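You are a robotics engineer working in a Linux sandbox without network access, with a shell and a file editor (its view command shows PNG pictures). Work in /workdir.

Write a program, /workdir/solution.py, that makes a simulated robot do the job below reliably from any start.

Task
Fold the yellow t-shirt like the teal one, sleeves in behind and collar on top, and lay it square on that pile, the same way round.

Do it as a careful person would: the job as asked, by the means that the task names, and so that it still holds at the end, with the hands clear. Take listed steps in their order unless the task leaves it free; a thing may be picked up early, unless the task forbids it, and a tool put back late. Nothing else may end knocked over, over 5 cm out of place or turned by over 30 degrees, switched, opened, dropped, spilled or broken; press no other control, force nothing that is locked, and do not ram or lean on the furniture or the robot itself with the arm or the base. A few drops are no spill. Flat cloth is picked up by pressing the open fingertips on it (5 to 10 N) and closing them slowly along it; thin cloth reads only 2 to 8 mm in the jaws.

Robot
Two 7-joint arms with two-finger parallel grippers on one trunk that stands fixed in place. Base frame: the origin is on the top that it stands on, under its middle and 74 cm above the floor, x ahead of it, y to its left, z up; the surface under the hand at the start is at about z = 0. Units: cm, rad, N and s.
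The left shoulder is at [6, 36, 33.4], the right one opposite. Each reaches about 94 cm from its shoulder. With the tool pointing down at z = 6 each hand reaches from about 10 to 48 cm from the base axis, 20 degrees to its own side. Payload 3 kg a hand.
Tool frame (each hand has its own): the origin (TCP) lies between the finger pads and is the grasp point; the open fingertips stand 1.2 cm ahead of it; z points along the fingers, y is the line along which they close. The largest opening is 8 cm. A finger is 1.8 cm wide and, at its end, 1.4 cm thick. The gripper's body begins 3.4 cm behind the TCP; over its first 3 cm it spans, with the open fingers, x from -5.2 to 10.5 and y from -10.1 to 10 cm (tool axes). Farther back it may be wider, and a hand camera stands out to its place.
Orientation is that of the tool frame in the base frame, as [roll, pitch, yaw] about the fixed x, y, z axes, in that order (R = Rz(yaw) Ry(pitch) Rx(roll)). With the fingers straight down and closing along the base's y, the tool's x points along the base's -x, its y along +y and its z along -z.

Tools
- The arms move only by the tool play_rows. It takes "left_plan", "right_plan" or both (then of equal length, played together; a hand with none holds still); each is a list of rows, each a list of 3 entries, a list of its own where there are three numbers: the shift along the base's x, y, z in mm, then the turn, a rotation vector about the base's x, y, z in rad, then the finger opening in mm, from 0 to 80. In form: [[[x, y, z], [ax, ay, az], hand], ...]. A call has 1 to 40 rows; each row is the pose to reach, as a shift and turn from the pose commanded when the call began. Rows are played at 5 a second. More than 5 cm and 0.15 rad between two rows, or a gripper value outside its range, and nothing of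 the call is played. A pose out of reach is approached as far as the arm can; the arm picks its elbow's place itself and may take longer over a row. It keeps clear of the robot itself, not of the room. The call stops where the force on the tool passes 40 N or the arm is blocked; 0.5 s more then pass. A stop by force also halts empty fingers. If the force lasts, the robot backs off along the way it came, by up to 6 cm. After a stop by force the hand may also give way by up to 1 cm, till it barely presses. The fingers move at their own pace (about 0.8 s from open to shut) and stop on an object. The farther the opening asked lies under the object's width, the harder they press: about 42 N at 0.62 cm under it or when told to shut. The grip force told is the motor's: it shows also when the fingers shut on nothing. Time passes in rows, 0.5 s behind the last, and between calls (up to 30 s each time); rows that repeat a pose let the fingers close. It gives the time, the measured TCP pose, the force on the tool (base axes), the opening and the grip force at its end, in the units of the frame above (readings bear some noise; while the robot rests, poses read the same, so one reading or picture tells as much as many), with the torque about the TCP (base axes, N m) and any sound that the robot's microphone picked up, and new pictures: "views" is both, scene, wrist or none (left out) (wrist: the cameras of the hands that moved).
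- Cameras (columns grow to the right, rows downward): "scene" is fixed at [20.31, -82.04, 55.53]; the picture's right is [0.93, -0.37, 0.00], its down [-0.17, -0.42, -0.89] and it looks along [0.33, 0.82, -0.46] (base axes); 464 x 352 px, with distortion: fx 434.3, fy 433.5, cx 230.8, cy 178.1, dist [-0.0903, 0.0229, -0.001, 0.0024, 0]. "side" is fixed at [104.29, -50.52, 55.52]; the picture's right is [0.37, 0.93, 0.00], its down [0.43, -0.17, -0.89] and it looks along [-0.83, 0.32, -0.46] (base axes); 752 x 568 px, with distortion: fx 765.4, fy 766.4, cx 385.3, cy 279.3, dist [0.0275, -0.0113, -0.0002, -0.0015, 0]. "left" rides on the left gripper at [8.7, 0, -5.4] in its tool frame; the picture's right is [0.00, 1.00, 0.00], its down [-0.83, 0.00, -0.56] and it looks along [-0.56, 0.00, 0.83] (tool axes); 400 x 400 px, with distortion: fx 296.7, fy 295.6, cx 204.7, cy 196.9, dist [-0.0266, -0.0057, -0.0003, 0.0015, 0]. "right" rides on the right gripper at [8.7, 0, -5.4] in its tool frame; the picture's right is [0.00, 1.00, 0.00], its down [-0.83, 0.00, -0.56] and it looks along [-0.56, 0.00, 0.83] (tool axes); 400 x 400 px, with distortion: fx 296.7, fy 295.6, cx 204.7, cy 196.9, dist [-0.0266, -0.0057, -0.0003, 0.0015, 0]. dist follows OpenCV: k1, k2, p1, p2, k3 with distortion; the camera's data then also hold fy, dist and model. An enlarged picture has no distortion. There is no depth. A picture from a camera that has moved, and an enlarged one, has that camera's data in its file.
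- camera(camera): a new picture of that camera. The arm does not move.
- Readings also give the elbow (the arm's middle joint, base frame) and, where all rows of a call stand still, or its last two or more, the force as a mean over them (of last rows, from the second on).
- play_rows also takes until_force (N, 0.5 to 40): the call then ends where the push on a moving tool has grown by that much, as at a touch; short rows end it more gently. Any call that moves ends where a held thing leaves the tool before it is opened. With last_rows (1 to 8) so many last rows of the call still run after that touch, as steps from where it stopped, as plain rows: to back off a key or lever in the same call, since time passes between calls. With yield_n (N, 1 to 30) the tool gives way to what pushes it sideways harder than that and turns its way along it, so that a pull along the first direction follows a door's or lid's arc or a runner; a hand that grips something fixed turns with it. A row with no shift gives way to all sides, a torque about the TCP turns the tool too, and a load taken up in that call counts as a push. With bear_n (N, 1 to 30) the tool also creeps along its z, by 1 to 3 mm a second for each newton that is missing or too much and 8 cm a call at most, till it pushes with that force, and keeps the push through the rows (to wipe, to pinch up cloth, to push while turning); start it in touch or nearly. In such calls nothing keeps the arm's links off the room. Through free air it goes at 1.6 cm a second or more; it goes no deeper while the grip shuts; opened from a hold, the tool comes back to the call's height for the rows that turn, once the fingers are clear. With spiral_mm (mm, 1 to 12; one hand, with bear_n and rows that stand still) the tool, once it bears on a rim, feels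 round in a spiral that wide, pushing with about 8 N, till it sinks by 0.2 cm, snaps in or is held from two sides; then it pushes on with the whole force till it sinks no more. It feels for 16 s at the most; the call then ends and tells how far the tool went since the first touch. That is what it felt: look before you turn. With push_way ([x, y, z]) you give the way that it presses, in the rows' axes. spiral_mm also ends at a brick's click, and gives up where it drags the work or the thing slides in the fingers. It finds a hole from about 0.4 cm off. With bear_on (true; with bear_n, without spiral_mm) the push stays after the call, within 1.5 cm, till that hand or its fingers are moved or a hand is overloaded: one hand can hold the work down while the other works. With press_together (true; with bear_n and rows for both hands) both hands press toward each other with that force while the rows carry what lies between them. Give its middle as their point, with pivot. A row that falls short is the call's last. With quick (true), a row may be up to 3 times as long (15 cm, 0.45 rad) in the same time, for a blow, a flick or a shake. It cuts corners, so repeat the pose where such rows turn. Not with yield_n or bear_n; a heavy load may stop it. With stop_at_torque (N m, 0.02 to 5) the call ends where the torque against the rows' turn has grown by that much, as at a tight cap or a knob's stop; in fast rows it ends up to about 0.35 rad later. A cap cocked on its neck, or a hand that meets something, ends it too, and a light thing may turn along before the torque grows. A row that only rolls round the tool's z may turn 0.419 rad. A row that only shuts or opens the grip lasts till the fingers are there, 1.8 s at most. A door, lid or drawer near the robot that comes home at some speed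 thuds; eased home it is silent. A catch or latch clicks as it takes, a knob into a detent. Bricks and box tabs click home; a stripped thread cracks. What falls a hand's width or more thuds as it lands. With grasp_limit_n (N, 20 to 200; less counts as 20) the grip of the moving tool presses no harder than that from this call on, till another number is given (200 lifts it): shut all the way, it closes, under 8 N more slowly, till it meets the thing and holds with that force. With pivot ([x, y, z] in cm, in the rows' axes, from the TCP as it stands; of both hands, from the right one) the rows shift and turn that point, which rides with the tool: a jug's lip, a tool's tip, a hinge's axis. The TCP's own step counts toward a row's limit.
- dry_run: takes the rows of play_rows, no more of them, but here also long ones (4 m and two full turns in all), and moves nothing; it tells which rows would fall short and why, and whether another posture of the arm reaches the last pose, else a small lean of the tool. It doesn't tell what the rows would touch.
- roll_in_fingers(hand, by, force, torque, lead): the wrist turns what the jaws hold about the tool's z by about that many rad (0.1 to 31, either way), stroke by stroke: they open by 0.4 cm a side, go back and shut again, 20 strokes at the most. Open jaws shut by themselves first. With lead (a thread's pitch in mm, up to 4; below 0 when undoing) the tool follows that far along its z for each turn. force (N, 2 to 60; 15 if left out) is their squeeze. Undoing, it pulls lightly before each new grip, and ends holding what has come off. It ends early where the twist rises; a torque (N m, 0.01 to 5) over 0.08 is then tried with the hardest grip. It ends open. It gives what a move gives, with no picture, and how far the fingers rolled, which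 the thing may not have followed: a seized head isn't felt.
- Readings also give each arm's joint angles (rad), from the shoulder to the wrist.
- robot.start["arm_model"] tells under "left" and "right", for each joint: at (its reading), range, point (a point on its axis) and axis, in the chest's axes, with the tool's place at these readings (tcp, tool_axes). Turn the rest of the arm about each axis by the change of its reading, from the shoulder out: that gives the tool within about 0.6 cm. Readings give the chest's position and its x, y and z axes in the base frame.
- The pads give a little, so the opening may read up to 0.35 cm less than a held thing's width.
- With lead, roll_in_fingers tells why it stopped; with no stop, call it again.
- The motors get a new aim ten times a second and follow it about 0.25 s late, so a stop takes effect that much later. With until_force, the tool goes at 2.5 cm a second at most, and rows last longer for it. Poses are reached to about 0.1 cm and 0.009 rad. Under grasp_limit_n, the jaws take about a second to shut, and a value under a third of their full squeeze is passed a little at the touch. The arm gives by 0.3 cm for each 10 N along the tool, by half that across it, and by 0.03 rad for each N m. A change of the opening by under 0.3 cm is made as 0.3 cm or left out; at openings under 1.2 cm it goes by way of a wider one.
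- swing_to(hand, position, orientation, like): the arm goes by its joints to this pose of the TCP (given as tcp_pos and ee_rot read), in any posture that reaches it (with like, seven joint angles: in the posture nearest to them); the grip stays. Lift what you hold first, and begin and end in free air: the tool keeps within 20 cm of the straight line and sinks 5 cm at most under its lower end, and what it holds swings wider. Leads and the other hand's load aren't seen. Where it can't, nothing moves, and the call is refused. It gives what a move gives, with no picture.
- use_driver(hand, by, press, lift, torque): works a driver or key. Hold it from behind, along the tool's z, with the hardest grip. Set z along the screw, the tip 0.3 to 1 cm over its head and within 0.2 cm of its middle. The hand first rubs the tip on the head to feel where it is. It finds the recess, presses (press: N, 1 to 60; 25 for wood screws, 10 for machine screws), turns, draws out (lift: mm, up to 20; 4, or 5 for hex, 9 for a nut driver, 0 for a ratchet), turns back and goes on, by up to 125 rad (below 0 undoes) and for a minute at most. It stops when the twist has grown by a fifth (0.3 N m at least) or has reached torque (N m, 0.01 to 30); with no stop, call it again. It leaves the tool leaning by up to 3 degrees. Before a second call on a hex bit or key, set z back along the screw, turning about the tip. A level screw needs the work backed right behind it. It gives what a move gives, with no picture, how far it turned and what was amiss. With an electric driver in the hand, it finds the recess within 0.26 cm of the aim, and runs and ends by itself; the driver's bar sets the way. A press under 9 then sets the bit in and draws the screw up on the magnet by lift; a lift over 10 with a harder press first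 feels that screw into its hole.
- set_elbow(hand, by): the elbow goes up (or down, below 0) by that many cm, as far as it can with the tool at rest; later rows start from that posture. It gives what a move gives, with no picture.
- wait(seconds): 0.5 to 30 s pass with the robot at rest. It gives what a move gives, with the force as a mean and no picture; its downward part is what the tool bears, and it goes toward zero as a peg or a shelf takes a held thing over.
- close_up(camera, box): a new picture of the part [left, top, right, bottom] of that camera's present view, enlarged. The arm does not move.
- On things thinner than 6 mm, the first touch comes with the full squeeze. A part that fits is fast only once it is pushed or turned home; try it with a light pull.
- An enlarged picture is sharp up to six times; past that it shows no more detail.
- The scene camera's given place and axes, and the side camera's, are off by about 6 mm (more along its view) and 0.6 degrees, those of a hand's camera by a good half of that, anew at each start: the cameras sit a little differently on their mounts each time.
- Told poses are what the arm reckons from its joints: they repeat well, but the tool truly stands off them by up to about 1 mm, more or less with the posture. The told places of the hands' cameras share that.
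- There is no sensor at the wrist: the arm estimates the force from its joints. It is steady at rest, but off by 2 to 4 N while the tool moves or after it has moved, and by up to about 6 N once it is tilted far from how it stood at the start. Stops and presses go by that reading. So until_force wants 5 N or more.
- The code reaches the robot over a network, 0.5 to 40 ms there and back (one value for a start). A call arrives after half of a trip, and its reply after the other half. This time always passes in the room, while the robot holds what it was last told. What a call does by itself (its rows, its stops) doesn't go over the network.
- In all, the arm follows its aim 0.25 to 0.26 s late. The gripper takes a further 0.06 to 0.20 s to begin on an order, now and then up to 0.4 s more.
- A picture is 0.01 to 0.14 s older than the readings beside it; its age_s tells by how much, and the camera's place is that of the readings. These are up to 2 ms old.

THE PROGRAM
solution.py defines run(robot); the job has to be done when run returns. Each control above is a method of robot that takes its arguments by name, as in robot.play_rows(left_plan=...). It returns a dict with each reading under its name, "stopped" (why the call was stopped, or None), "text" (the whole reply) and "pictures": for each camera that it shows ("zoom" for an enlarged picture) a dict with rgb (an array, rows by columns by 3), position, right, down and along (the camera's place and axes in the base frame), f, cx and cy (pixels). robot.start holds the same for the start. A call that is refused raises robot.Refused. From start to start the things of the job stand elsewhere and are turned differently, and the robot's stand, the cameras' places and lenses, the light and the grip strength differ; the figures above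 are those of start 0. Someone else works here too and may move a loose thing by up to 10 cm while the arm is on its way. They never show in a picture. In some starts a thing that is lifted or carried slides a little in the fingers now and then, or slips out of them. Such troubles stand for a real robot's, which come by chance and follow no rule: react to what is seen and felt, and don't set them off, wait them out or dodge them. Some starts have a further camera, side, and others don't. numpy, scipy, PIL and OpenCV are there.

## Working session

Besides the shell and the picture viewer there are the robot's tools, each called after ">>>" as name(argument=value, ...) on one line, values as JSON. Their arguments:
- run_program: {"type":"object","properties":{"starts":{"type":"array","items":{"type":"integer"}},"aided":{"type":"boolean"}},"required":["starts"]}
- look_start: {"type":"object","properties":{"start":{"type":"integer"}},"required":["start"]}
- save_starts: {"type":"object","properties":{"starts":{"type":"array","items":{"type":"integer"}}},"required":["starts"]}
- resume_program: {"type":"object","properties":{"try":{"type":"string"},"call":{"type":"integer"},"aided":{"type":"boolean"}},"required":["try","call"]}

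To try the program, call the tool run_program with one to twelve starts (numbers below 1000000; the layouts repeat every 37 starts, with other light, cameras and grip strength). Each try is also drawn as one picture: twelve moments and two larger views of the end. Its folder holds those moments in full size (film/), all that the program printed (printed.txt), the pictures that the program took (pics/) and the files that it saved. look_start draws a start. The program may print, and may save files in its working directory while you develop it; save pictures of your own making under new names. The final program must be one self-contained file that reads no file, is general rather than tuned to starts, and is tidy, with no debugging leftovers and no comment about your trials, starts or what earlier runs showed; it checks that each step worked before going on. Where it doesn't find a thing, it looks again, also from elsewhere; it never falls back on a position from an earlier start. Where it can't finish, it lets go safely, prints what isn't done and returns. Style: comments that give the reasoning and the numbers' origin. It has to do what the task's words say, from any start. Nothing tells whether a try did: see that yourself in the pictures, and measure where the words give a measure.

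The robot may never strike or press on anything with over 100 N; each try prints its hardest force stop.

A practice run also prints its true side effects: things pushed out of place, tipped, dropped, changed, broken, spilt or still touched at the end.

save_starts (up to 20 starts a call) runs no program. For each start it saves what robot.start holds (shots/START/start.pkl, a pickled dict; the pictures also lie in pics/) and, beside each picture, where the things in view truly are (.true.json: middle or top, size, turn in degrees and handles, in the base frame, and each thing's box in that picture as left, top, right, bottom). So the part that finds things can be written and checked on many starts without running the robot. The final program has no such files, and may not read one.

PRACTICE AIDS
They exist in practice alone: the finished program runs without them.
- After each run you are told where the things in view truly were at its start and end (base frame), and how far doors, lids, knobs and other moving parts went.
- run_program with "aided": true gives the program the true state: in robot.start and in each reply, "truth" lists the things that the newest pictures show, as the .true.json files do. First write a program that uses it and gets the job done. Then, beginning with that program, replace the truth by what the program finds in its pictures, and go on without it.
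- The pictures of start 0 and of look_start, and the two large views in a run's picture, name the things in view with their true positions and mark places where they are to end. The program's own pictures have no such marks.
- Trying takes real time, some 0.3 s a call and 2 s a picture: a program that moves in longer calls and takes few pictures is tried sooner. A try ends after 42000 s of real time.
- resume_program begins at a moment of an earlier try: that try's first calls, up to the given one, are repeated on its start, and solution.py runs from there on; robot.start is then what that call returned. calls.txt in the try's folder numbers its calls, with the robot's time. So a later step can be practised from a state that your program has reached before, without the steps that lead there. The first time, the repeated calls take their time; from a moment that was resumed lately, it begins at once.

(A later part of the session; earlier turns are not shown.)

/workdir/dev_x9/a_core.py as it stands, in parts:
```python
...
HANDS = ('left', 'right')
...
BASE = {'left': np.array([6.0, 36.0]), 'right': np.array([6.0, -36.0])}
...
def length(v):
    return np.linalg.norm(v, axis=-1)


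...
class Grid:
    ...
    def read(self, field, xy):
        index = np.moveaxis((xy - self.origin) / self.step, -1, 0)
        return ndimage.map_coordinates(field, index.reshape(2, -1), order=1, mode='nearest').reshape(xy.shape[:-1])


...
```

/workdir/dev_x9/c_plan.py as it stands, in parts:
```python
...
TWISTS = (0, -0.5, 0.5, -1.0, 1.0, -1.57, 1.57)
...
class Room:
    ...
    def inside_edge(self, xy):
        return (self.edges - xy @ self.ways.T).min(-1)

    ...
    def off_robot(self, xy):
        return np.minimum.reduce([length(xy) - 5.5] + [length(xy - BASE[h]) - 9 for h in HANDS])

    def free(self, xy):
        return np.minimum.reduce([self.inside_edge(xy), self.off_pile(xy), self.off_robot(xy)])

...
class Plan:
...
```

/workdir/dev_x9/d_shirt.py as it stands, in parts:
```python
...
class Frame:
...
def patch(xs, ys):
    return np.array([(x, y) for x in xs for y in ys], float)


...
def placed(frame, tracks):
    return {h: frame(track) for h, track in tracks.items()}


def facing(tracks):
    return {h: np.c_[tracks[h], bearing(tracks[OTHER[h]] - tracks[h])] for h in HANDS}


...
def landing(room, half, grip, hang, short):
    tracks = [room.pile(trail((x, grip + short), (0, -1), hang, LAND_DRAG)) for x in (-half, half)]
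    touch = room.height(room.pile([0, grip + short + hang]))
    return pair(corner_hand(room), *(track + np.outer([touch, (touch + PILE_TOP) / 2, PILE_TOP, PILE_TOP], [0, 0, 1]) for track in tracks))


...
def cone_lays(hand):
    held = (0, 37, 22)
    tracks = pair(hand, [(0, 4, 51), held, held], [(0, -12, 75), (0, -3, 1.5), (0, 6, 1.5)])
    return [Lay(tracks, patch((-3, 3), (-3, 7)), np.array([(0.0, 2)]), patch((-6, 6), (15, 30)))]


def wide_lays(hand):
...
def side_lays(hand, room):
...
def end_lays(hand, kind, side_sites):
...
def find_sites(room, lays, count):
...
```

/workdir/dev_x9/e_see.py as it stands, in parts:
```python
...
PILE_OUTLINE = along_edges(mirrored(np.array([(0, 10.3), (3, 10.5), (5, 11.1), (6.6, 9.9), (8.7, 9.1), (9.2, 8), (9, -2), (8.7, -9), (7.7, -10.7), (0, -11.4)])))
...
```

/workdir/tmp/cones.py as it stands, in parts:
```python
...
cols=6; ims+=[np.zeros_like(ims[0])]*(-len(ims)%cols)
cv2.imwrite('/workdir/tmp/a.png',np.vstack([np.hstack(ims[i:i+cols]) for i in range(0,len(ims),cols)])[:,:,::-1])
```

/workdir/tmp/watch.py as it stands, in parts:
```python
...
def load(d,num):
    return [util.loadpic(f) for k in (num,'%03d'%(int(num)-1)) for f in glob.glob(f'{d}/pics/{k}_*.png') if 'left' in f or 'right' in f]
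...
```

```bash
cd /workdir && grep -n -B12 -A12 'has been moved' runs/016_start21/log.txt | grep -E 'TRUTH|still|SETBACK|^[0-9]*-m' | cut -c1-200; grep -h 'still' runs/01[69]_*/log.txt | sort -k2 -n -r | head -8;  grep -h 'still' runs/01[69]_*/log.txt | wc -l
```

```text
43-m20 t=86.6 real=1585 rows=swing l:[36.4, 7.3, 50.3, -1.4, -0.0, 0.0] F[0.8, -1.0, -1.3] w7.95 e0  
44-m21 t=89.2 real=1591 rows=swing r:[37.0, -31.5, 48.6, 1.3, -0.1, -0.2] F[-2.5, 1.4, -0.3] w8.01 e3  
46-LOOK open TRUTH [[60.3, -31.7, 0.2], [47.9, -8.6, 0.2], [15.7, -10.1, 1.0], [43.6, -46.3, 0.5]] neck [35.7, -22.6, 0.2] open 0.63 top 3.4 corners [[48.8, -5.5, 0.2], [14.2, -9.2, 0.4], [44.3, -47.6
50-m22 t=91.8 real=1599 rows=swing l:[48.3, -7.0, 18.5, -2.1, -0.0, 0.0] F[0.5, 0.3, -0.5] w7.95 e0  
51-m23 t=93.3 real=1603 rows=swing r:[36.6, -45.5, 42.0, 0.5, 0.0, 0.0] F[-1.3, 0.0, -0.6] w8.01 e0  
53-m24 t=94.8 real=1608 rows=2 l:[48.4, -6.9, 10.5, -2.1, 0.0, -0.0] F[-0.7, -2.0, -0.7] w2.79 e1  
54-   still 0.15 0.0
55:SETBACK the shirt has been moved
56-m25 t=96.3 real=1612 rows=4 l:[48.3, -6.8, 22.5, -2.1, -0.0, 0.0] F[2.0, -2.4, -0.4] w7.98 e1  
57-m26 t=98.1 real=1616 rows=swing l:[35.9, 5.5, 50.4, -1.4, -0.0, 0.0] F[0.3, -1.3, -0.6] w7.98 e0  
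58-m27 t=99.5 real=1619 rows=swing r:[36.6, -33.2, 48.5, 1.3, -0.1, -0.3] F[-1.1, 0.3, 0.5] w8.01 e3  
60-LOOK open TRUTH [[60.3, -31.7, 0.2], [47.9, -8.6, 0.2], [15.7, -10.1, 1.0], [43.6, -46.3, 0.5]] neck [35.7, -22.6, 0.2] open 0.63 top 3.4 corners [[48.8, -5.5, 0.2], [14.2, -9.2, 0.4], [44.3, -47.6
64-m28 t=102.1 real=1627 rows=swing l:[48.3, -7.0, 18.4, -2.1, 0.0, -0.0] F[-0.2, -2.1, -0.4] w7.98 e0  
65-m29 t=103.4 real=1631 rows=swing r:[36.6, -45.5, 42.0, 0.5, -0.0, 0.0] F[-1.2, 0.9, -2.0] w8.01 e0  
67-m30 t=104.4 real=1634 rows=2 l:[48.3, -7.0, 10.6, -2.1, -0.0, 0.0] F[-0.7, -2.2, 1.0] w2.76 e1  
68-   still 0.14 0.0
69:SETBACK the shirt has been moved
70-m31 t=105.9 real=1638 rows=4 l:[48.3, -7.0, 22.6, -2.1, 0.0, 0.0] F[0.0, -1.8, -0.7] w7.95 e0  
71-m32 t=107.8 real=1642 rows=swing l:[36.0, 5.5, 50.4, -1.4, -0.0, 0.0] F[0.6, -1.7, -0.1] w7.95 e0  
72-m33 t=109.1 real=1646 rows=swing r:[36.6, -33.3, 48.5, 1.3, -0.1, -0.3] F[0.0, -0.6, 0.6] w8.01 e3  
74-LOOK open TRUTH [[60.3, -31.7, 0.2], [47.9, -8.6, 0.2], [15.7, -10.1, 1.0], [43.6, -46.3, 0.5]] neck [35.7, -22.6, 0.2] open 0.63 top 3.4 corners [[48.8, -5.5, 0.2], [14.2, -9.2, 0.4], [44.3, -47.6
78-m34 t=112.2 real=1656 rows=swing l:[48.3, -7.0, 18.5, -2.1, -0.0, 0.0] F[0.9, -1.4, -0.4] w7.95 e0  
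79-m35 t=113.5 real=1659 rows=swing r:[36.6, -45.4, 42.0, 0.5, 0.0, 0.0] F[-1.5, 0.4, -1.2] w8.01 e0  
81-m36 t=115.0 real=1663 rows=2 l:[48.2, -7.0, 10.5, -2.1, 0.0, -0.0] F[-0.5, 0.0, -1.0] w2.85 e1  
82-   still 0.15 0.0
83:SETBACK the shirt has been moved
84-m37 t=116.9 real=1667 rows=4 l:[48.2, -6.9, 22.5, -2.1, 0.0, -0.0] F[0.6, -1.0, -0.4] w8.01 e1  
85-m38 t=118.7 real=1671 rows=swing l:[35.9, 5.5, 50.4, -1.4, 0.0, 0.0] F[-1.1, -2.0, -0.2] w8.01 e0  
86-m39 t=120.1 real=1675 rows=swing r:[36.6, -33.4, 48.5, 1.3, -0.1, -0.3] F[-0.7, 1.1, -1.3] w8.01 e3  
88-LOOK open TRUTH [[60.3, -31.7, 0.2], [47.9, -8.6, 0.2], [15.7, -10.1, 1.0], [43.6, -46.3, 0.5]] neck [35.7, -22.6, 0.2] open 0.63 top 3.4 corners [[48.8, -5.5, 0.2], [14.2, -9.2, 0.4], [44.3, -47.6
92-m40 t=122.7 real=1683 rows=swing l:[48.2, -7.0, 18.5, -2.1, 0.0, -0.0] F[1.6, -1.8, -1.0] w8.01 e0  
93-m41 t=124.1 real=1686 rows=swing r:[36.6, -45.5, 42.0, 0.5, 0.0, -0.0] F[-0.2, 1.1, -1.9] w8.01 e0  
95-m42 t=125.5 real=1690 rows=2 l:[48.2, -6.9, 10.4, -2.1, -0.0, 0.0] F[1.6, -0.7, 0.0] w2.85 e1  
96-   still 0.15 0.0
97:SETBACK the shirt has been moved
98-m43 t=127.4 real=1694 rows=4 l:[48.2, -6.9, 22.5, -2.1, -0.0, 0.0] F[0.5, -1.1, -0.2] w8.01 e0  
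99-m44 t=129.2 real=1699 rows=swing l:[35.9, 5.5, 50.5, -1.4, -0.0, 0.0] F[1.1, -2.3, -1.0] w8.01 e0  
100-m45 t=130.6 real=1702 rows=swing r:[36.5, -33.3, 48.5, 1.3, -0.1, -0.3] F[-2.4, -0.6, 1.6] w8.01 e3  
102-LOOK open TRUTH [[60.3, -31.7, 0.2], [47.9, -8.6, 0.2], [15.7, -10.1, 1.0], [43.6, -46.3, 0.5]] neck [35.7, -22.6, 0.2] open 0.63 top 3.4 corners [[48.8, -5.5, 0.2], [14.2, -9.2, 0.4], [44.3, -47.
106-m46 t=133.4 real=1711 rows=swing l:[48.3, -7.0, 18.5, -2.1, 0.0, 0.0] F[-1.0, -2.0, -0.6] w8.01 e0  
107-m47 t=134.8 real=1714 rows=swing r:[36.6, -45.4, 42.0, 0.5, 0.0, 0.0] F[-2.4, 2.8, -0.3] w8.01 e0  
109-m48 t=135.8 real=1718 rows=2 l:[48.4, -7.0, 10.6, -2.1, 0.0, 0.0] F[1.0, -2.2, 0.4] w2.85 e1  
110-   still 0.14 0.0
111:SETBACK the shirt has been moved
112-m49 t=137.6 real=1722 rows=4 l:[48.3, -7.0, 22.5, -2.1, 0.0, -0.0] F[0.0, -1.0, -2.0] w8.01 e1  
113-m50 t=139.6 real=1727 rows=swing l:[36.0, 5.5, 50.4, -1.4, -0.0, 0.0] F[-0.1, 0.3, 1.5] w8.01 e0  
114-m51 t=140.9 real=1730 rows=swing r:[36.5, -33.2, 48.5, 1.3, -0.1, -0.3] F[-0.1, 0.6, -0.1] w8.01 e3  
116-LOOK open TRUTH [[60.3, -31.7, 0.2], [47.9, -8.6, 0.2], [15.7, -10.1, 1.0], [43.6, -46.3, 0.5]] neck [35.7, -22.6, 0.2] open 0.63 top 3.4 corners [[48.8, -5.5, 0.2], [14.2, -9.2, 0.4], [44.3, -47.
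120-m52 t=143.7 real=1739 rows=swing l:[48.3, -7.1, 18.5, -2.1, -0.0, -0.0] F[-0.2, -1.0, -0.5] w8.01 e0  
121-m53 t=145.0 real=1742 rows=swing r:[36.5, -45.5, 42.0, 0.5, 0.0, 0.0] F[-0.7, 1.2, 0.2] w8.01 e0  
123-m54 t=146.0 real=1745 rows=2 l:[48.3, -6.9, 10.5, -2.1, -0.0, 0.0] F[0.2, -1.3, -0.8] w2.79 e1  
124-   still 0.15 0.0
125:SETBACK the shirt has been moved
126-m55 t=147.6 real=1749 rows=4 l:[48.2, -7.0, 22.5, -2.1, -0.0, 0.0] F[-0.1, -0.9, -3.0] w7.98 e0  
127-m56 t=149.5 real=1754 rows=swing l:[36.0, 5.5, 50.5, -1.4, -0.0, 0.0] F[1.5, -1.3, -1.0] w7.98 e0  
128-m57 t=150.9 real=1758 rows=swing r:[36.5, -33.2, 48.5, 1.3, -0.1, -0.3] F[-0.6, 0.3, 0.6] w8.01 e3  
130-LOOK open TRUTH [[60.3, -31.7, 0.2], [47.9, -8.6, 0.2], [15.7, -10.1, 1.0], [43.6, -46.3, 0.5]] neck [35.7, -22.6, 0.2] open 0.63 top 3.4 corners [[48.8, -5.5, 0.2], [14.2, -9.2, 0.4], [44.3, -47.
134-m58 t=153.9 real=1767 rows=swing l:[48.2, -7.0, 18.5, -2.1, 0.0, 0.0] F[0.1, -0.4, -0.7] w7.98 e0  
135-m59 t=155.2 real=1771 rows=swing r:[36.6, -45.4, 42.0, 0.5, 0.0, 0.0] F[-0.5, 0.9, 0.0] w8.01 e0  
137-m60 t=156.7 real=1775 rows=2 l:[48.2, -6.9, 10.5, -2.1, -0.0, -0.0] F[2.1, -1.0, -1.0] w2.85 e0  
138-   still 0.15 0.0
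139:SETBACK the shirt has been moved
140-m61 t=158.1 real=1778 rows=4 l:[48.2, -6.8, 22.5, -2.1, -0.0, -0.0] F[0.1, -1.8, -1.5] w8.01 e0  
141-m62 t=160.1 real=1783 rows=swing l:[35.9, 5.5, 50.4, -1.4, -0.0, 0.0] F[-0.2, -1.4, 0.1] w8.01 e0  
142-m63 t=161.4 real=1786 rows=swing r:[36.5, -33.3, 48.5, 1.3, -0.1, -0.3] F[-0.9, -0.6, -2.6] w8.01 e3  
144-LOOK open TRUTH [[60.3, -31.7, 0.2], [47.9, -8.6, 0.2], [15.7, -10.1, 1.0], [43.6, -46.3, 0.5]] neck [35.7, -22.6, 0.2] open 0.63 top 3.4 corners [[48.8, -5.5, 0.2], [14.2, -9.2, 0.4], [44.3, -47.
148-m64 t=164.0 real=1794 rows=swing l:[48.3, -6.9, 18.5, -2.1, -0.0, -0.0] F[-1.5, -1.8, -0.7] w8.01 e0  
149-m65 t=165.4 real=1798 rows=swing r:[36.6, -45.5, 42.0, 0.5, -0.0, 0.0] F[-1.6, 1.2, 0.7] w8.01 e0  
151-m66 t=166.9 real=1802 rows=2 l:[48.1, -6.9, 10.4, -2.1, 0.0, 0.0] F[0.2, -2.5, -1.3] w2.79 e1  
152-   still 0.15 0.0
153:SETBACK the shirt has been moved
   still 0.15 0.0
   still 0.15 0.0
   still 0.15 0.0
   still 0.15 0.0
   still 0.15 0.0
   still 0.15 0.0
   still 0.14 0.0
   still 0.14 0.0
315
```

```bash
cd /workdir && cat tmp/t60.py; cat > tmp/base.py <<'E'
import sys,pickle,numpy as np
sys.path.insert(0,'/workdir/tmp')
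src=''.join(open(f'/workdir/dev/{f}.py').read() for f in ('a_core','b_arms','c_plan','d_shirt','e_see','f_moves','g_job'))
class L_:
    def __call__(s,*a): pass
LOG=L_()
exec(src)
LAY=pickle.load(open('/workdir/tmp/layouts.pkl','rb')); LAY[25].update(ways=LAY[26]['ways'],edges=LAY[26]['edges'])
def room_of(n,by=(0,0)):
    l=LAY[n]; e=l['edges'].copy()
    if n==21: e[2]=5
    elif l['pile'][1]<0: e[1]=120-e[3]
    else: e[2]=120-e[0]
    f=Frame(l['pile'][:2],l['collar'])
    return Room(l['ways'],e,Frame(f(by),f.angle))
E
cat > tmp/t63.py <<'E'
exec(open('/workdir/tmp/base.py').read())
for n in sorted(LAY):
    out=[]
    for d in (0,6,9,12,15,18,21,24,27):
        room=room_of(n,(0,d))
        out.append(Plan(room,facing(landing(room,8.4,-10,21,0)),(),twist_cost=0.5).cost)
    print(n,np.round(out,1))
E
OMP_NUM_THREADS=1 python tmp/t63.py
```

```text
import sys,pickle,time,numpy as np
src=''.join(open(f'/workdir/dev/{f}.py').read() for f in ('a_core','b_arms','c_plan','d_shirt'))
exec(src)
L=pickle.load(open('/workdir/tmp/layouts.pkl','rb')); L[25].update(ways=L[26]['ways'],edges=L[26]['edges'])
def room_of(n):
    l=L[n]; e=l['edges'].copy()
    if n==21: e[2]=5
    elif l['pile'][1]<0: e[1]=120-e[3]
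    else: e[2]=120-e[0]
    return Room(l['ways'],e,Frame(l['pile'][:2],l['collar']))
def show(room,s):
    parts=[round(min(e+Plan(room,facing(placed(s.frame,t)),twists=TWISTS[:3]).cost for e,t in st),1) for st in s.lay.later]
    return f"{s.total:.1f} @{s.frame([0,-21.5]).round().tolist()} {np.degrees(s.frame.angle):.0f} s{s.frame.sign} d{s.lay.drag} own{s.total-s.cost:.1f} {[float(p) for p in parts]}"
if __name__=='__main__':
  for n in map(int,sys.argv[1:]):
    room=room_of(n); t=time.time()
    print(n,'land',[(s,round(float(Plan(room,facing(landing(room,8.5,-10,21.5,s)),(),twists=TWISTS[:3]).cost),1)) for s in ((0,11,13,15,17,19,21) if pile_hand(room)=='right' else (0,))])
    side={}
    for h in HANDS:
        ss=find_sites(room,side_lays(h,room),40)
        for sign in (1,-1):
            b=[s for s in ss if s.frame.sign==sign]
            if b: side[h,sign]=b[0]; print('   side',h,show(room,b[0]))
    t1=time.time()
    for kind in ('shoulders','hem'):
        for h in HANDS:
            ss=find_sites(room,end_lays(h,kind,side),15)
            if ss: print('   ',kind,h,show(room,ss[0]))
    print('   cpu',round(t1-t,1),round(time.time()-t1,1))
0 [48.2  4.   1.5  0.5  0.1  0.1  0.1  0.1  0.1]
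1 [ 0.1  0.1  0.1  0.1  0.5  0.9  3.  16.2 70.4]
2 [1.000e-01 1.000e-01 1.000e-01 2.000e-01 7.000e-01 1.200e+00 4.200e+00
 3.390e+01 2.274e+02]
3 [9.6 0.4 0.2 0.1 0.1 0.1 0.1 0.1 0.1]
4 [59.7  2.1  1.3  1.   0.3  0.1  0.1  0.1  0.1]
5 [0.1 0.1 0.1 0.1 0.1 0.2 0.2 0.6 1.7]
6 [0.1 0.1 0.1 0.1 0.1 0.2 0.3 1.  3.6]
7 [24.5  2.   1.   0.4  0.2  0.1  0.1  0.1  0.1]
8 [1.000e-01 1.000e-01 1.000e-01 2.000e-01 6.000e-01 8.000e-01 2.100e+00
 1.350e+01 1.053e+02]
9 [19.4  0.8  0.3  0.1  0.1  0.1  0.1  0.1  0.1]
10 [ 0.1  0.1  0.1  0.2  0.8  1.8  4.2  7.4 17.4]
11 [14.5  3.1  2.2  0.8  0.3  0.1  0.1  0.1  0.1]
12 [3.357e+02 1.560e+01 2.700e+00 7.000e-01 3.000e-01 1.000e-01 1.000e-01
 1.000e-01 1.000e-01]
13 [ 0.1  0.1  0.1  0.1  0.3  0.7  1.2  4.3 26.6]
14 [34.8  2.6  1.   0.7  0.2  0.1  0.1  0.1  0.1]
15 [5.086e+02 7.400e+01 7.200e+00 9.000e-01 2.000e-01 1.000e-01 1.000e-01
 1.000e-01 1.000e-01]
16 [ 0.1  0.1  0.1  0.2  0.6  2.8 11.1 30.  20.2]
17 [17.2  2.9  2.   1.3  0.3  0.2  0.1  0.1  0.1]
18 [15.8  3.3  2.3  1.   0.3  0.2  0.1  0.1  0.1]
19 [59.8  2.   1.1  0.7  0.2  0.1  0.1  0.1  0.1]
20 [21.   2.1  1.6  1.1  0.2  0.1  0.1  0.1  0.1]
21 [ 0.   0.1  0.1  0.1  0.3  1.1  5.2 17.6 46.2]
22 [32.   1.6  1.2  0.9  0.2  0.1  0.1  0.1  0.1]
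23 [ 0.1  0.1  0.1  0.2  0.6  1.3  6.1 35.1 77.4]
24 [91.1  4.6  1.3  0.9  0.3  0.1  0.1  0.1  0.1]
25 [23.   0.5  0.2  0.1  0.1  0.1  0.1  0.1  0.1]
26 [27.9  0.8  0.2  0.1  0.1  0.1  0.1  0.1  0.1]
27 [49.8  3.1  1.2  0.9  0.2  0.1  0.1  0.1  0.1]
28 [75.6  2.5  1.1  0.6  0.3  0.1  0.1  0.1  0.1]
29 [38.   3.6  1.1  0.6  0.2  0.1  0.1  0.1  0.1]
30 [3.033e+02 2.010e+01 8.600e+00 2.700e+00 1.000e+00 2.000e-01 1.000e-01
 1.000e-01 1.000e-01]
31 [4.463e+02 1.520e+01 2.900e+00 1.200e+00 1.000e+00 7.000e-01 2.000e-01
 1.000e-01 1.000e-01]
32 [29.8  3.7  1.3  0.3  0.1  0.1  0.1  0.1  0.1]
33 [29.7  2.9  1.1  0.6  0.2  0.1  0.1  0.1  0.1]
34 [1.000e-01 1.000e-01 4.000e-01 8.000e-01 2.300e+00 1.210e+01 6.500e+01
 1.361e+02 1.771e+02]
35 [5.116e+02 7.730e+01 1.110e+01 2.200e+00 1.100e+00 9.000e-01 2.000e-01
 1.000e-01 1.000e-01]
36 [17.9  2.   1.5  1.1  0.2  0.1  0.1  0.1  0.1]
```

```bash
cd /workdir && cat > tmp/t64.py <<'E'
exec(open('/workdir/tmp/base.py').read())
import time
def show(room,s):
    parts=[round(min(e+Plan(room,facing(placed(s.frame,t)),twists=TWISTS[:3]).cost for e,t in st),1) for st in s.lay.later]
    return f"{s.total:.1f} @{s.frame([0,-21.5]).round().tolist()} {np.degrees(s.frame.angle):.0f} s{s.frame.sign} d{s.lay.drag} own{s.total-s.cost:.1f} {[float(p) for p in parts]}"
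for n in map(int,sys.argv[1:]):
    r0=room_of(n); out=r0.inside_edge(r0.pile([(9.45,-11.45),(9.45,11.45),(0,0)]))
    side=(r0.edges[0]-(r0.pile([(9.45,-11.45),(9.45,11.45)])@r0.ways[0]).max())
    for by in ((0,0),(side,0),(side,32)):
        room=room_of(n,by); res=[]; best={}
        for h in HANDS:
            ss=find_sites(room,side_lays(h,room),16)
            for sign in (1,-1):
                b=[s for s in ss if s.frame.sign==sign]
                if b: best[h,sign]=b[0]
        s=min(best.values(),key=lambda s:s.total)
        o=[min([x.total for x in find_sites(room,lays,6)]+[99]) for lays in [end_lays(h,'hem',best) for h in HANDS[:1]]+[wide_lays(h) for h in HANDS]+[cone_lays(h) for h in HANDS]]
        print(n,np.round(by),'side',show(room,s),'| hem, wide, cone',np.round(o,1),flush=True)
E
(OMP_NUM_THREADS=1 python tmp/t64.py 2 13 34 8 21 > tmp/o1 &  OMP_NUM_THREADS=1 python tmp/t64.py 1 16 23 5 10 0 > tmp/o2; wait); cat tmp/o1 tmp/o2
```

```text
2 [0 0] side 5.8 @[22.0, 4.0] 100 s-1 d14 own0.9 [0.2, 0.5, 1.2] | hem, wide, cone [7.3 1.2 1.3 0.1 0.2]
2 [10.  0.] side 3.2 @[24.0, 6.0] 120 s-1 d14 own1.1 [0.2, 0.6, 0.8] | hem, wide, cone [3.7 1.6 1.  0.1 0.3]
2 [10. 32.] side 2.1 @[44.0, 4.0] 40 s1 d9 own0.2 [0.2, 0.0, 0.0] | hem, wide, cone [1.4 0.7 0.7 0.  0.1]
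13 [0 0] side 5.2 @[24.0, 4.0] 120 s-1 d14 own0.8 [0.3, 0.7, 1.2] | hem, wide, cone [6.6 1.1 1.  0.1 0.3]
13 [12.  0.] side 4.4 @[26.0, 2.0] 290 s1 d14 own0.3 [0.3, 1.2, 0.1] | hem, wide, cone [3.4 1.3 0.8 0.1 0.2]
13 [12. 32.] side 2.2 @[46.0, 6.0] 40 s1 d4 own0.0 [0.1, 0.0, 0.0] | hem, wide, cone [1.  0.4 0.7 0.  0.1]
34 [0 0] side 8.1 @[24.0, 8.0] 130 s-1 d14 own1.5 [0.7, 1.0, 1.4] | hem, wide, cone [8.4 1.1 1.3 0.1 0.2]
34 [14.  0.] side 6.1 @[24.0, 14.0] 210 s1 d14 own0.6 [0.1, 1.2, 2.7] | hem, wide, cone [4.8 1.7 0.7 0.1 0.1]
34 [14. 32.] side 3.0 @[40.0, 12.0] 50 s1 d4 own0.3 [1.2, 0.0, 0.1] | hem, wide, cone [0.7 0.2 0.3 0.  0.1]
8 [0 0] side 5.6 @[24.0, 6.0] 120 s-1 d4 own1.1 [0.2, 0.7, 1.0] | hem, wide, cone [5.2 1.2 1.  0.1 1.2]
8 [14.  0.] side 4.5 @[36.0, 14.0] 120 s1 d4 own0.2 [0.3, 0.2, 1.5] | hem, wide, cone [2.9 1.2 0.5 0.1 0.1]
8 [14. 32.] side 1.8 @[46.0, 8.0] 40 s1 d4 own0.1 [0.1, 0.0, 0.0] | hem, wide, cone [0.6 0.2 0.2 0.  0.1]
21 [0 0] side 0.9 @[36.0, -16.0] 300 s1 d14 own0.1 [0.1, 0.2, 0.5] | hem, wide, cone [0.5 0.  0.1 0.1 0. ]
21 [6. 0.] side 0.7 @[32.0, -2.0] 70 s-1 d14 own0.1 [0.1, 0.3, 0.1] | hem, wide, cone [0.2 0.  0.1 0.1 0. ]
21 [ 6. 32.] side 0.7 @[36.0, 6.0] 50 s-1 d9 own0.1 [0.1, 0.2, 0.0] | hem, wide, cone [0.2 0.  0.1 0.  0. ]
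1 [0 0] side 2.9 @[26.0, 6.0] 130 s-1 d9 own0.4 [0.2, 0.5, 0.8] | hem, wide, cone [3.4 1.  1.  0.1 0.4]
1 [9. 0.] side 3.8 @[24.0, 2.0] 70 s-1 d14 own0.8 [0.2, 1.4, 0.2] | hem, wide, cone [2.4 1.1 0.5 0.1 0.1]
1 [ 9. 32.] side 1.6 @[46.0, 8.0] 40 s1 d4 own0.1 [0.1, 0.0, 0.0] | hem, wide, cone [0.6 0.2 0.2 0.  0.1]
16 [0 0] side 3.7 @[28.0, 6.0] 130 s-1 d9 own0.3 [0.3, 0.4, 0.9] | hem, wide, cone [3.9 1.  0.9 0.1 0.7]
16 [12.  0.] side 2.9 @[26.0, 4.0] 70 s-1 d14 own0.7 [0.2, 1.0, 0.4] | hem, wide, cone [2.3 0.7 0.4 0.1 0.1]
16 [12. 32.] side 1.5 @[42.0, 6.0] 40 s1 d4 own0.1 [0.3, 0.0, 0.0] | hem, wide, cone [0.7 0.2 0.2 0.  0.1]
23 [0 0] side 3.6 @[22.0, 4.0] 120 s-1 d14 own1.2 [0.1, 0.8, 0.7] | hem, wide, cone [4.  1.  0.9 0.1 0.6]
23 [10.  0.] side 3.1 @[28.0, 2.0] 60 s-1 d14 own0.3 [0.2, 0.7, 0.1] | hem, wide, cone [2.5 0.9 0.4 0.1 0.1]
23 [10. 32.] side 1.4 @[46.0, 8.0] 40 s1 d4 own0.1 [0.1, 0.0, 0.0] | hem, wide, cone [0.5 0.1 0.2 0.  0.1]
5 [0 0] side 3.6 @[38.0, 4.0] 40 s1 d4 own0.3 [0.4, 0.2, 0.0] | hem, wide, cone [2.6 1.  0.3 0.1 0.1]
5 [10.  0.] side 1.6 @[34.0, 18.0] 60 s-1 d14 own0.1 [0.0, 0.2, 0.6] | hem, wide, cone [2.8 0.1 0.1 0.1 0.1]
5 [10. 32.] side 1.4 @[34.0, 18.0] 60 s-1 d14 own0.1 [0.0, 0.2, 0.6] | hem, wide, cone [1.5 0.9 0.3 0.  0.1]
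10 [0 0] side 7.5 @[22.0, 0.0] 250 s1 d14 own0.7 [0.1, 0.9, 0.4] | hem, wide, cone [4.6 1.2 0.8 0.1 0.1]
10 [15.  0.] side 2.0 @[32.0, 18.0] 60 s-1 d14 own0.1 [0.0, 0.5, 0.8] | hem, wide, cone [1.6 0.2 0.  0.1 0.1]
10 [15. 32.] side 1.6 @[44.0, 14.0] 50 s1 d4 own0.1 [0.3, 0.1, 0.0] | hem, wide, cone [0.6 0.2 0.2 0.  0.1]
0 [0 0] side 1.0 @[32.0, -14.0] 140 s-1 d14 own0.1 [0.0, 0.2, 0.6] | hem, wide, cone [0.1 0.1 0.1 0.1 0. ]
0 [43.  0.] side 0.9 @[46.0, -28.0] 230 s-1 d14 own0.1 [0.3, 0.2, 0.3] | hem, wide, cone [0.2 0.  0.  0.1 0. ]
0 [43. 32.] side 0.9 @[46.0, -28.0] 230 s-1 d14 own0.1 [0.3, 0.2, 0.3] | hem, wide, cone [0.2 0.  0.  0.1 0. ]
```

```bash
cd /workdir && sed -e 's/for by in ((0,0),(side,0),(side,32)):/for by in ((-25,-4),(-36,-4),(side+4,-6),(side+4,16),(side+4,32)):/' tmp/t64.py > tmp/t65.py; (OMP_NUM_THREADS=1 python tmp/t65.py 2 34 10 > tmp/o1 &  OMP_NUM_THREADS=1 python tmp/t65.py 13 8 16 > tmp/o2; wait); cat tmp/o1 tmp/o2
cat > tmp/t66.py <<'E'
exec(open('/workdir/tmp/base.py').read())
import cv2
ims=[]
for n in map(int,sys.argv[1:]):
    r=room_of(n); S=4; im=np.full((130*S,100*S,3),255,np.uint8)
    P=lambda xy:np.int32(np.c_[(np.atleast_2d(xy)[:,0]+20)*S,(65-np.atleast_2d(xy)[:,1])*S])
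    g=patch(np.arange(-20,80,.25),np.arange(-64.75,65,.25)); p=P(g); m=r.inside_edge(g)>0; im[p[m,1],p[m,0]]=(190,230,190)
    cv2.fillPoly(im,[P(r.pile(PILE_OUTLINE))],(150,150,0)); cv2.fillPoly(im,[P(np.array(LAY[n]['heap']['corners'])[:,:2])],(0,200,230))
    for c,rad in ((BASE['left'],9),(BASE['right'],9),((0,0),5)): cv2.circle(im,tuple(map(int,P(c)[0])),rad*S,(90,90,90),-1)
    for h in HANDS:
        for rad in (22,80): cv2.circle(im,tuple(map(int,P(BASE[h])[0])),rad*S,(0,0,255),1)
    cv2.putText(im,str(n),(5,20),0,0.7,(0,0,0),2); ims.append(im)
cv2.imwrite('/workdir/tmp/a.png',np.hstack(ims))
E
python tmp/t66.py 2 34 10 0
```

```text
2 [-25  -4] side 3.7 @[40.0, 20.0] 130 s1 d9 own0.3 [0.4, 0.2, 2.2] | hem, wide, cone [2.9 1.3 1.1 0.2 0.1]
2 [-36  -4] side 1.9 @[34.0, 14.0] 60 s-1 d14 own0.1 [0.1, 0.3, 0.5] | hem, wide, cone [2.1 0.8 0.5 0.1 0.1]
2 [14. -6.] side 4.2 @[32.0, 14.0] 70 s-1 d14 own0.6 [0.1, 0.3, 1.2] | hem, wide, cone [4.3 1.  0.7 0.1 0.1]
2 [14. 16.] side 3.8 @[24.0, 2.0] 70 s-1 d14 own0.8 [0.2, 1.3, 0.2] | hem, wide, cone [2.8 1.7 1.8 0.  0.2]
2 [14. 32.] side 2.1 @[44.0, 4.0] 40 s1 d9 own0.2 [0.2, 0.0, 0.0] | hem, wide, cone [1.4 0.7 0.7 0.  0.1]
34 [-25  -4] side 8.5 @[32.0, 24.0] 40 s-1 d14 own0.6 [0.1, 2.4, 1.1] | hem, wide, cone [6.4 0.1 0.5 0.1 0.4]
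34 [-36  -4] side 1.6 @[36.0, 22.0] 60 s-1 d14 own0.1 [0.1, 0.5, 0.6] | hem, wide, cone [2.  0.1 0.1 0.1 0.2]
34 [18. -6.] side 2.9 @[30.0, 22.0] 260 s1 d14 own0.3 [0.2, 1.5, 0.6] | hem, wide, cone [1.4 0.5 0.5 0.1 0.1]
34 [18. 16.] side 3.5 @[38.0, 6.0] 40 s1 d4 own0.4 [0.5, 0.2, 0.0] | hem, wide, cone [4.7 0.9 1.1 0.  0.1]
34 [18. 32.] side 2.0 @[42.0, 12.0] 50 s1 d4 own0.2 [0.6, 0.0, 0.0] | hem, wide, cone [0.7 0.2 0.3 0.  0.1]
10 [-25  -4] side 6.0 @[46.0, 34.0] 0 s-1 d14 own0.4 [0.2, 4.6, 0.0] | hem, wide, cone [3.6 0.3 0.5 0.1 0.2]
10 [-36  -4] side 5.9 @[32.0, 24.0] 50 s-1 d14 own0.3 [0.1, 1.7, 1.0] | hem, wide, cone [3.7 0.  0.1 0.1 0.1]
10 [19. -6.] side 1.5 @[34.0, 20.0] 60 s-1 d14 own0.1 [0.0, 0.4, 0.7] | hem, wide, cone [4.  0.  0.  0.1 0.1]
10 [19. 16.] side 1.7 @[34.0, 20.0] 60 s-1 d14 own0.3 [0.0, 0.4, 0.7] | hem, wide, cone [2.9 0.5 0.2 0.  0.1]
10 [19. 32.] side 1.7 @[36.0, 22.0] 60 s-1 d14 own0.1 [0.0, 0.3, 0.6] | hem, wide, cone [2.  0.2 0.3 0.  0.1]
13 [-25  -4] side 3.4 @[48.0, 24.0] 310 s-1 d14 own0.1 [0.7, 0.3, 0.2] | hem, wide, cone [2.1 0.1 0.5 0.1 0.1]
13 [-36  -4] side 1.1 @[36.0, 16.0] 60 s-1 d14 own0.1 [0.0, 0.2, 0.5] | hem, wide, cone [1.8 0.1 0.1 0.1 0.1]
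13 [16. -6.] side 3.2 @[32.0, 14.0] 260 s1 d14 own0.9 [0.2, 0.8, 0.5] | hem, wide, cone [1.9 0.7 0.5 0.1 0.1]
13 [16. 16.] side 3.2 @[24.0, 2.0] 70 s-1 d14 own0.8 [0.2, 1.3, 0.2] | hem, wide, cone [3.2 1.3 1.1 0.  0.1]
13 [16. 32.] side 2.2 @[46.0, 6.0] 40 s1 d4 own0.0 [0.1, 0.0, 0.0] | hem, wide, cone [1.  0.4 0.7 0.  0.1]
8 [-25  -4] side 3.6 @[44.0, 22.0] 320 s-1 d9 own0.2 [0.7, 0.4, 0.2] | hem, wide, cone [2.6 0.1 0.3 0.1 0.2]
8 [-36  -4] side 0.9 @[38.0, 20.0] 60 s-1 d14 own0.0 [0.0, 0.2, 0.5] | hem, wide, cone [1.6 0.1 0.  0.1 0.1]
8 [18. -6.] side 2.2 @[32.0, 18.0] 260 s1 d14 own0.4 [0.1, 0.8, 0.5] | hem, wide, cone [1.4 0.3 0.2 0.  0.1]
8 [18. 16.] side 2.7 @[40.0, 2.0] 40 s1 d9 own0.6 [0.4, 0.2, 0.0] | hem, wide, cone [2.8 0.7 1.  0.  0.1]
8 [18. 32.] side 1.4 @[40.0, 6.0] 40 s1 d4 own0.2 [0.3, 0.1, 0.0] | hem, wide, cone [0.6 0.2 0.2 0.  0.1]
16 [-25  -4] side 3.2 @[48.0, 24.0] 310 s-1 d14 own0.1 [0.7, 0.3, 0.3] | hem, wide, cone [4.7 0.1 0.3 0.1 0.2]
16 [-36  -4] side 1.5 @[38.0, 22.0] 60 s-1 d14 own0.0 [0.0, 0.5, 0.6] | hem, wide, cone [1.3 0.1 0.1 0.1 0.1]
16 [16. -6.] side 2.3 @[34.0, 18.0] 260 s1 d14 own0.4 [0.2, 0.8, 0.6] | hem, wide, cone [1.3 0.2 0.1 0.  0.1]
16 [16. 16.] side 1.7 @[32.0, 10.0] 60 s-1 d14 own0.2 [0.0, 0.2, 0.4] | hem, wide, cone [2.5 0.6 0.4 0.  0.1]
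16 [16. 32.] side 1.2 @[44.0, 12.0] 50 s1 d4 own0.1 [0.4, 0.0, 0.0] | hem, wide, cone [0.6 0.5 0.4 0.  0.1]
```

View /workdir/tmp/a.png

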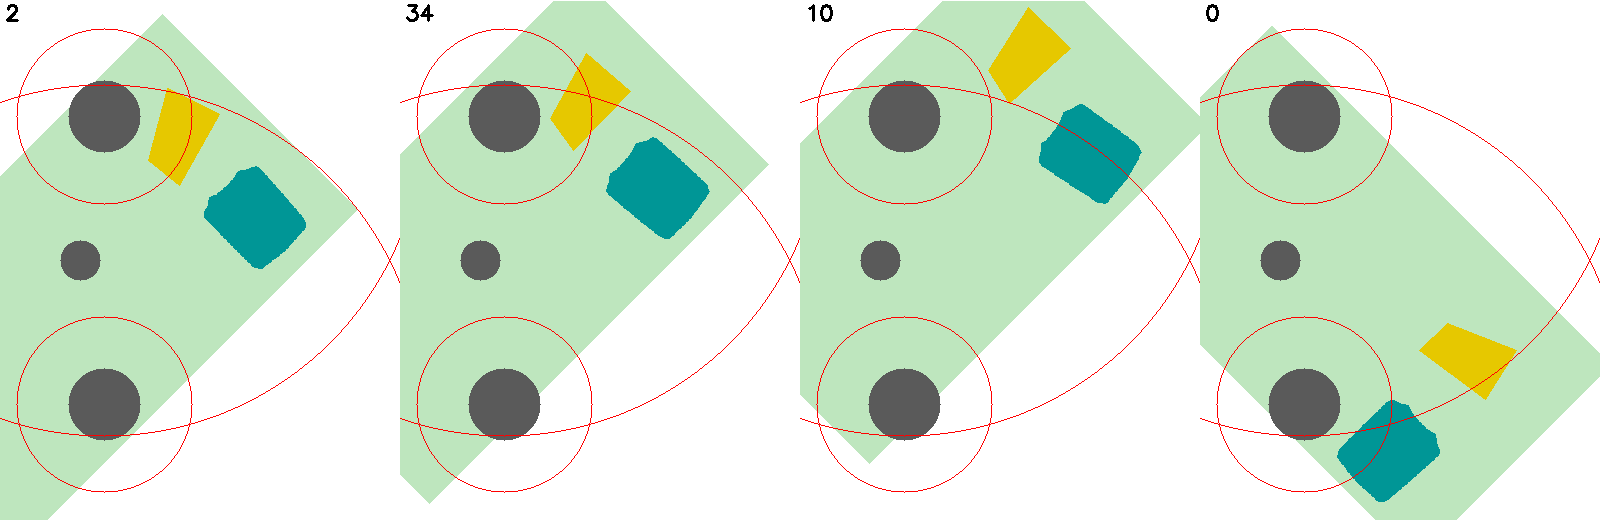

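```bash
cd /workdir
cat > tmp/seq.py <<'E'
import sys,re
for d in sys.argv[1:]:
    t='0'; out=[]
    for l in open(d+'/log.txt'):
        m=re.match(r'm\d+ t=(\d+)',l)
        if m: t=m[1]
        if l.startswith('CONE'): out.append(f"{t}:cone"+('H' if 'True' in l else ''))
        elif l.startswith('WIDE'): out.append('wide')
        elif l.startswith('END LAY'): out.append(f"{t}:"+l.split()[2])
        elif l.startswith('SIDE'): out.append(f"{t}:side"+('' if 'last True' in l else '*'))
        elif l.startswith('SETBACK'): out.append('!'+l.split(None,1)[1][:18].strip())
        elif re.match('LOOK (strip|packet|landed) PICS',l): out.append(f"{t}:"+l.split()[1].upper())
        elif re.match('DRAW|PUSH|DONE|FAILED|GIVE',l): out.append(f"{t}:"+l.split()[0])
        elif re.match('LOOK open TRUTH',l): out.append('('+re.search(r'\] open (\S+)',l)[1]+')')
    print(d.split('start')[-1],' '.join(out),'end',t)
E
python tmp/seq.py runs/019_start{3,4,12,0,9,11,21,30,15,1,5,8}
```

```text
3 5:cone wide (0.66) 96:side 133:shoulders !the cloth slipped wide (0.55) 178:coneH wide (0.53) end 233
4 5:cone wide (0.68) 85:side 121:side* (0.75) 154:hem (0.74) 187:side 220:side* (0.71) end 234
12 5:cone wide (0.69) 94:hem (0.93) 130:side 165:side* (0.74) 195:side 223:hem (0.67) end 240
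0 5:cone wide (0.67) 91:shoulders (0.89) 121:side 156:hem (0.76) 181:coneH wide (0.49) end 238
9 5:cone wide (0.71) 92:hem (0.97) 127:side 173:STRIP 201:PACKET 234:LANDED 249:LANDED end 249
11 4:cone wide (0.72) 96:hem (0.97) 131:side 168:STRIP 193:PACKET 227:LANDED 242:LANDED 253:LANDED end 253
21 5:cone wide (0.53) 72:coneH wide (0.66) 153:hem (0.94) 191:side 226:shoulders (0.7) end 246
30 4:cone wide (0.73) 90:shoulders (0.83) 124:hem (0.87) !a pinch caught not (0.87) 189:side 228:STRIP 264:PACKET !an arm fell short 302:LANDED 315:LANDED 328:LANDED end 328
15 5:cone wide (0.65) 90:shoulders (0.84) 120:side 149:hem (0.78) 167:coneH wide (0.62) !a pinch caught not end 234
1 4:cone wide (0.71) 67:coneH wide (0.62) !stopped in row 3 ( (0.62) !stopped in row 4 ( (0.62) !stopped in row 5 ( (0.62) !stopped in row 5 ( (0.62) !stopped in row 5 ( (0.62) !stopped in row 5 ( (0.62) !stopped in row 4 ( end 232
5 5:cone wide (0.66) 92:hem (0.94) !a pinch caught not (0.95) 157:side* (0.8) 194:side 208:coneH wide (0.7) end 261
8 5:cone wide (0.73) 62:coneH !stopped in row 10 (0.58) 96:cone wide (0.53) 159:shoulders (0.59) 202:hem (0.88) !a pinch caught not end 243
```

```bash
cd /workdir && cat > tmp/t67.py <<'E'
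exec(open('/workdir/tmp/base.py').read())
spots=patch(np.arange(14,60,2.0),np.arange(-30,31,2.0)); spots=spots[np.maximum(length(spots-BASE['left']),length(spots-BASE['right']))<62]
for n in (0,3,11,15,21,1,2,5,6,8,10,13,16,23,34):
    r=room_of(n); out=[]
    for x in range(-54,19,6):
        rr=room_of(n,(x,0)); ring=rr.pile(PILE_OUTLINE)
        ok=min(rr.inside_edge(ring).min()+3,rr.off_robot(ring).min()-1)
        f=rr.free(spots); out.append(f'{f.max():4.1f}'+(' ' if ok>0 else '*'))
    print(f'{n:2d}',*out)
print('  ',*[f'{x:4d} ' for x in range(-54,19,6)])
E
python tmp/t67.py
```

```text
 0 26.0* 26.0* 24.4* 21.6* 21.2* 20.7* 20.8* 21.6* 23.0* 24.4  25.9  25.9  26.0*
 3 24.4* 21.6* 20.3* 20.2* 20.0* 20.4* 21.6* 22.8* 24.4  25.9  25.9  26.0* 26.0*
11 26.0* 26.0* 25.2* 22.7* 21.3* 20.1* 20.0* 20.9* 21.8* 23.1  24.1  25.4  25.5*
15 22.7  22.7* 22.7* 22.7* 22.7* 22.7* 22.7* 22.7  22.7  22.7  22.7  22.7  22.7*
21 29.1  27.1  24.7  21.5  18.2  18.2  19.9  23.0  26.7  28.6  29.4  29.4* 29.4*
 1 26.0* 26.0  24.5  19.0  14.4  14.3  16.1  16.9  18.0  19.5  21.0  23.4  25.4*
 2 25.9* 25.9* 25.1* 22.6  19.8  15.7  12.5  15.2  17.4  17.9  18.8  20.6  23.1*
 5 21.4  15.4  12.5  14.2  14.3  15.6  17.2  18.8  21.7  23.2  23.3  23.3  23.3*
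 6 19.4  14.2  12.5  14.2  14.3  15.9  17.6  19.3  22.3  22.7  22.7  22.7  22.7*
 8 25.9* 25.9* 25.9  22.7  17.4  13.8  14.3  16.1  17.0  18.5  19.9  21.4  23.7*
10 22.7* 21.5* 16.2* 12.6  14.2  14.2  15.4  16.6  18.8  20.8  22.4  22.7  22.7 
13 25.9* 25.9* 25.9  24.2  20.2  14.5  14.3  15.6  17.4  17.9  19.3  21.0  23.1*
16 26.0* 26.0  24.9  20.2  14.2  12.6  15.7  17.4  17.9  19.6  21.3  23.1  25.9*
23 26.0* 26.0  24.7  19.3  14.1  14.1  16.1  17.4  18.7  20.2  21.6  23.2  25.9*
34 22.7* 22.7* 22.7  21.1  15.1  12.1  14.2  14.2  15.6  17.0  18.9  21.3  22.7*
    -54   -48   -42   -36   -30   -24   -18   -12    -6     0     6    12    18 
```

```bash
cd /workdir && sed -i 's/f=rr.free(spots);/f=np.minimum(rr.free(spots),rr.off_robot(spots)-6);/' tmp/t67.py && python tmp/t67.py
```

```text
 0 23.0* 23.0* 23.0* 21.6* 21.2* 20.7* 20.7* 21.1* 21.6* 23.0  23.0  23.0  23.0*
 3 23.0* 21.6* 20.3* 20.2* 20.0* 20.0* 20.2* 21.2* 22.9  23.0  23.0  23.0* 23.0*
11 22.7* 22.7* 22.7* 22.7* 21.3* 20.1* 19.9* 19.9* 21.1* 21.5  22.6  22.7  22.7*
15 20.0  20.0* 20.0* 20.0* 20.0* 20.0* 20.0* 20.0  20.0  20.0  20.0  20.0  20.0*
21 26.5  25.0  22.5  18.7  15.5  15.0  17.3  20.8  24.7  26.2  27.0  27.0* 27.0*
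 1 22.7* 22.7  22.7  19.0  13.0  10.5  12.9  14.5  15.2  16.7  18.8  21.1  22.6*
 2 23.0* 23.0* 23.0* 22.2  19.8  15.7   9.9  11.4  14.4  15.7  16.8  18.5  20.3*
 5 20.0  15.4  10.2  11.0  11.9  13.0  14.5  16.8  18.9  20.4  20.5  20.5  20.5*
 6 19.4  14.2   9.5  11.4  11.9  13.3  15.0  17.1  19.7  19.9  20.0  20.0  20.0*
 8 22.7* 22.7* 22.7  22.4  17.4  11.4  11.1  13.6  14.2  15.7  17.2  19.1  21.5*
10 20.0* 20.0* 16.2* 10.4  10.6  11.9  12.8  14.5  16.8  18.4  19.9  19.9  20.0 
13 23.0* 23.0* 23.0  23.0  20.2  14.4  10.1  12.2  14.5  15.7  16.8  18.6  21.1*
16 23.0* 23.0  23.0  20.2  14.2   9.7  12.2  14.5  15.7  16.8  18.6  21.1  23.0*
23 23.0* 23.0  22.8  19.3  13.3  10.1  13.0  14.5  16.0  17.4  18.8  21.1  23.0*
34 20.0* 20.0* 20.0  20.0  15.1  10.0  11.1  11.9  12.8  14.6  16.8  18.4  19.9*
    -54   -48   -42   -36   -30   -24   -18   -12    -6     0     6    12    18 
```

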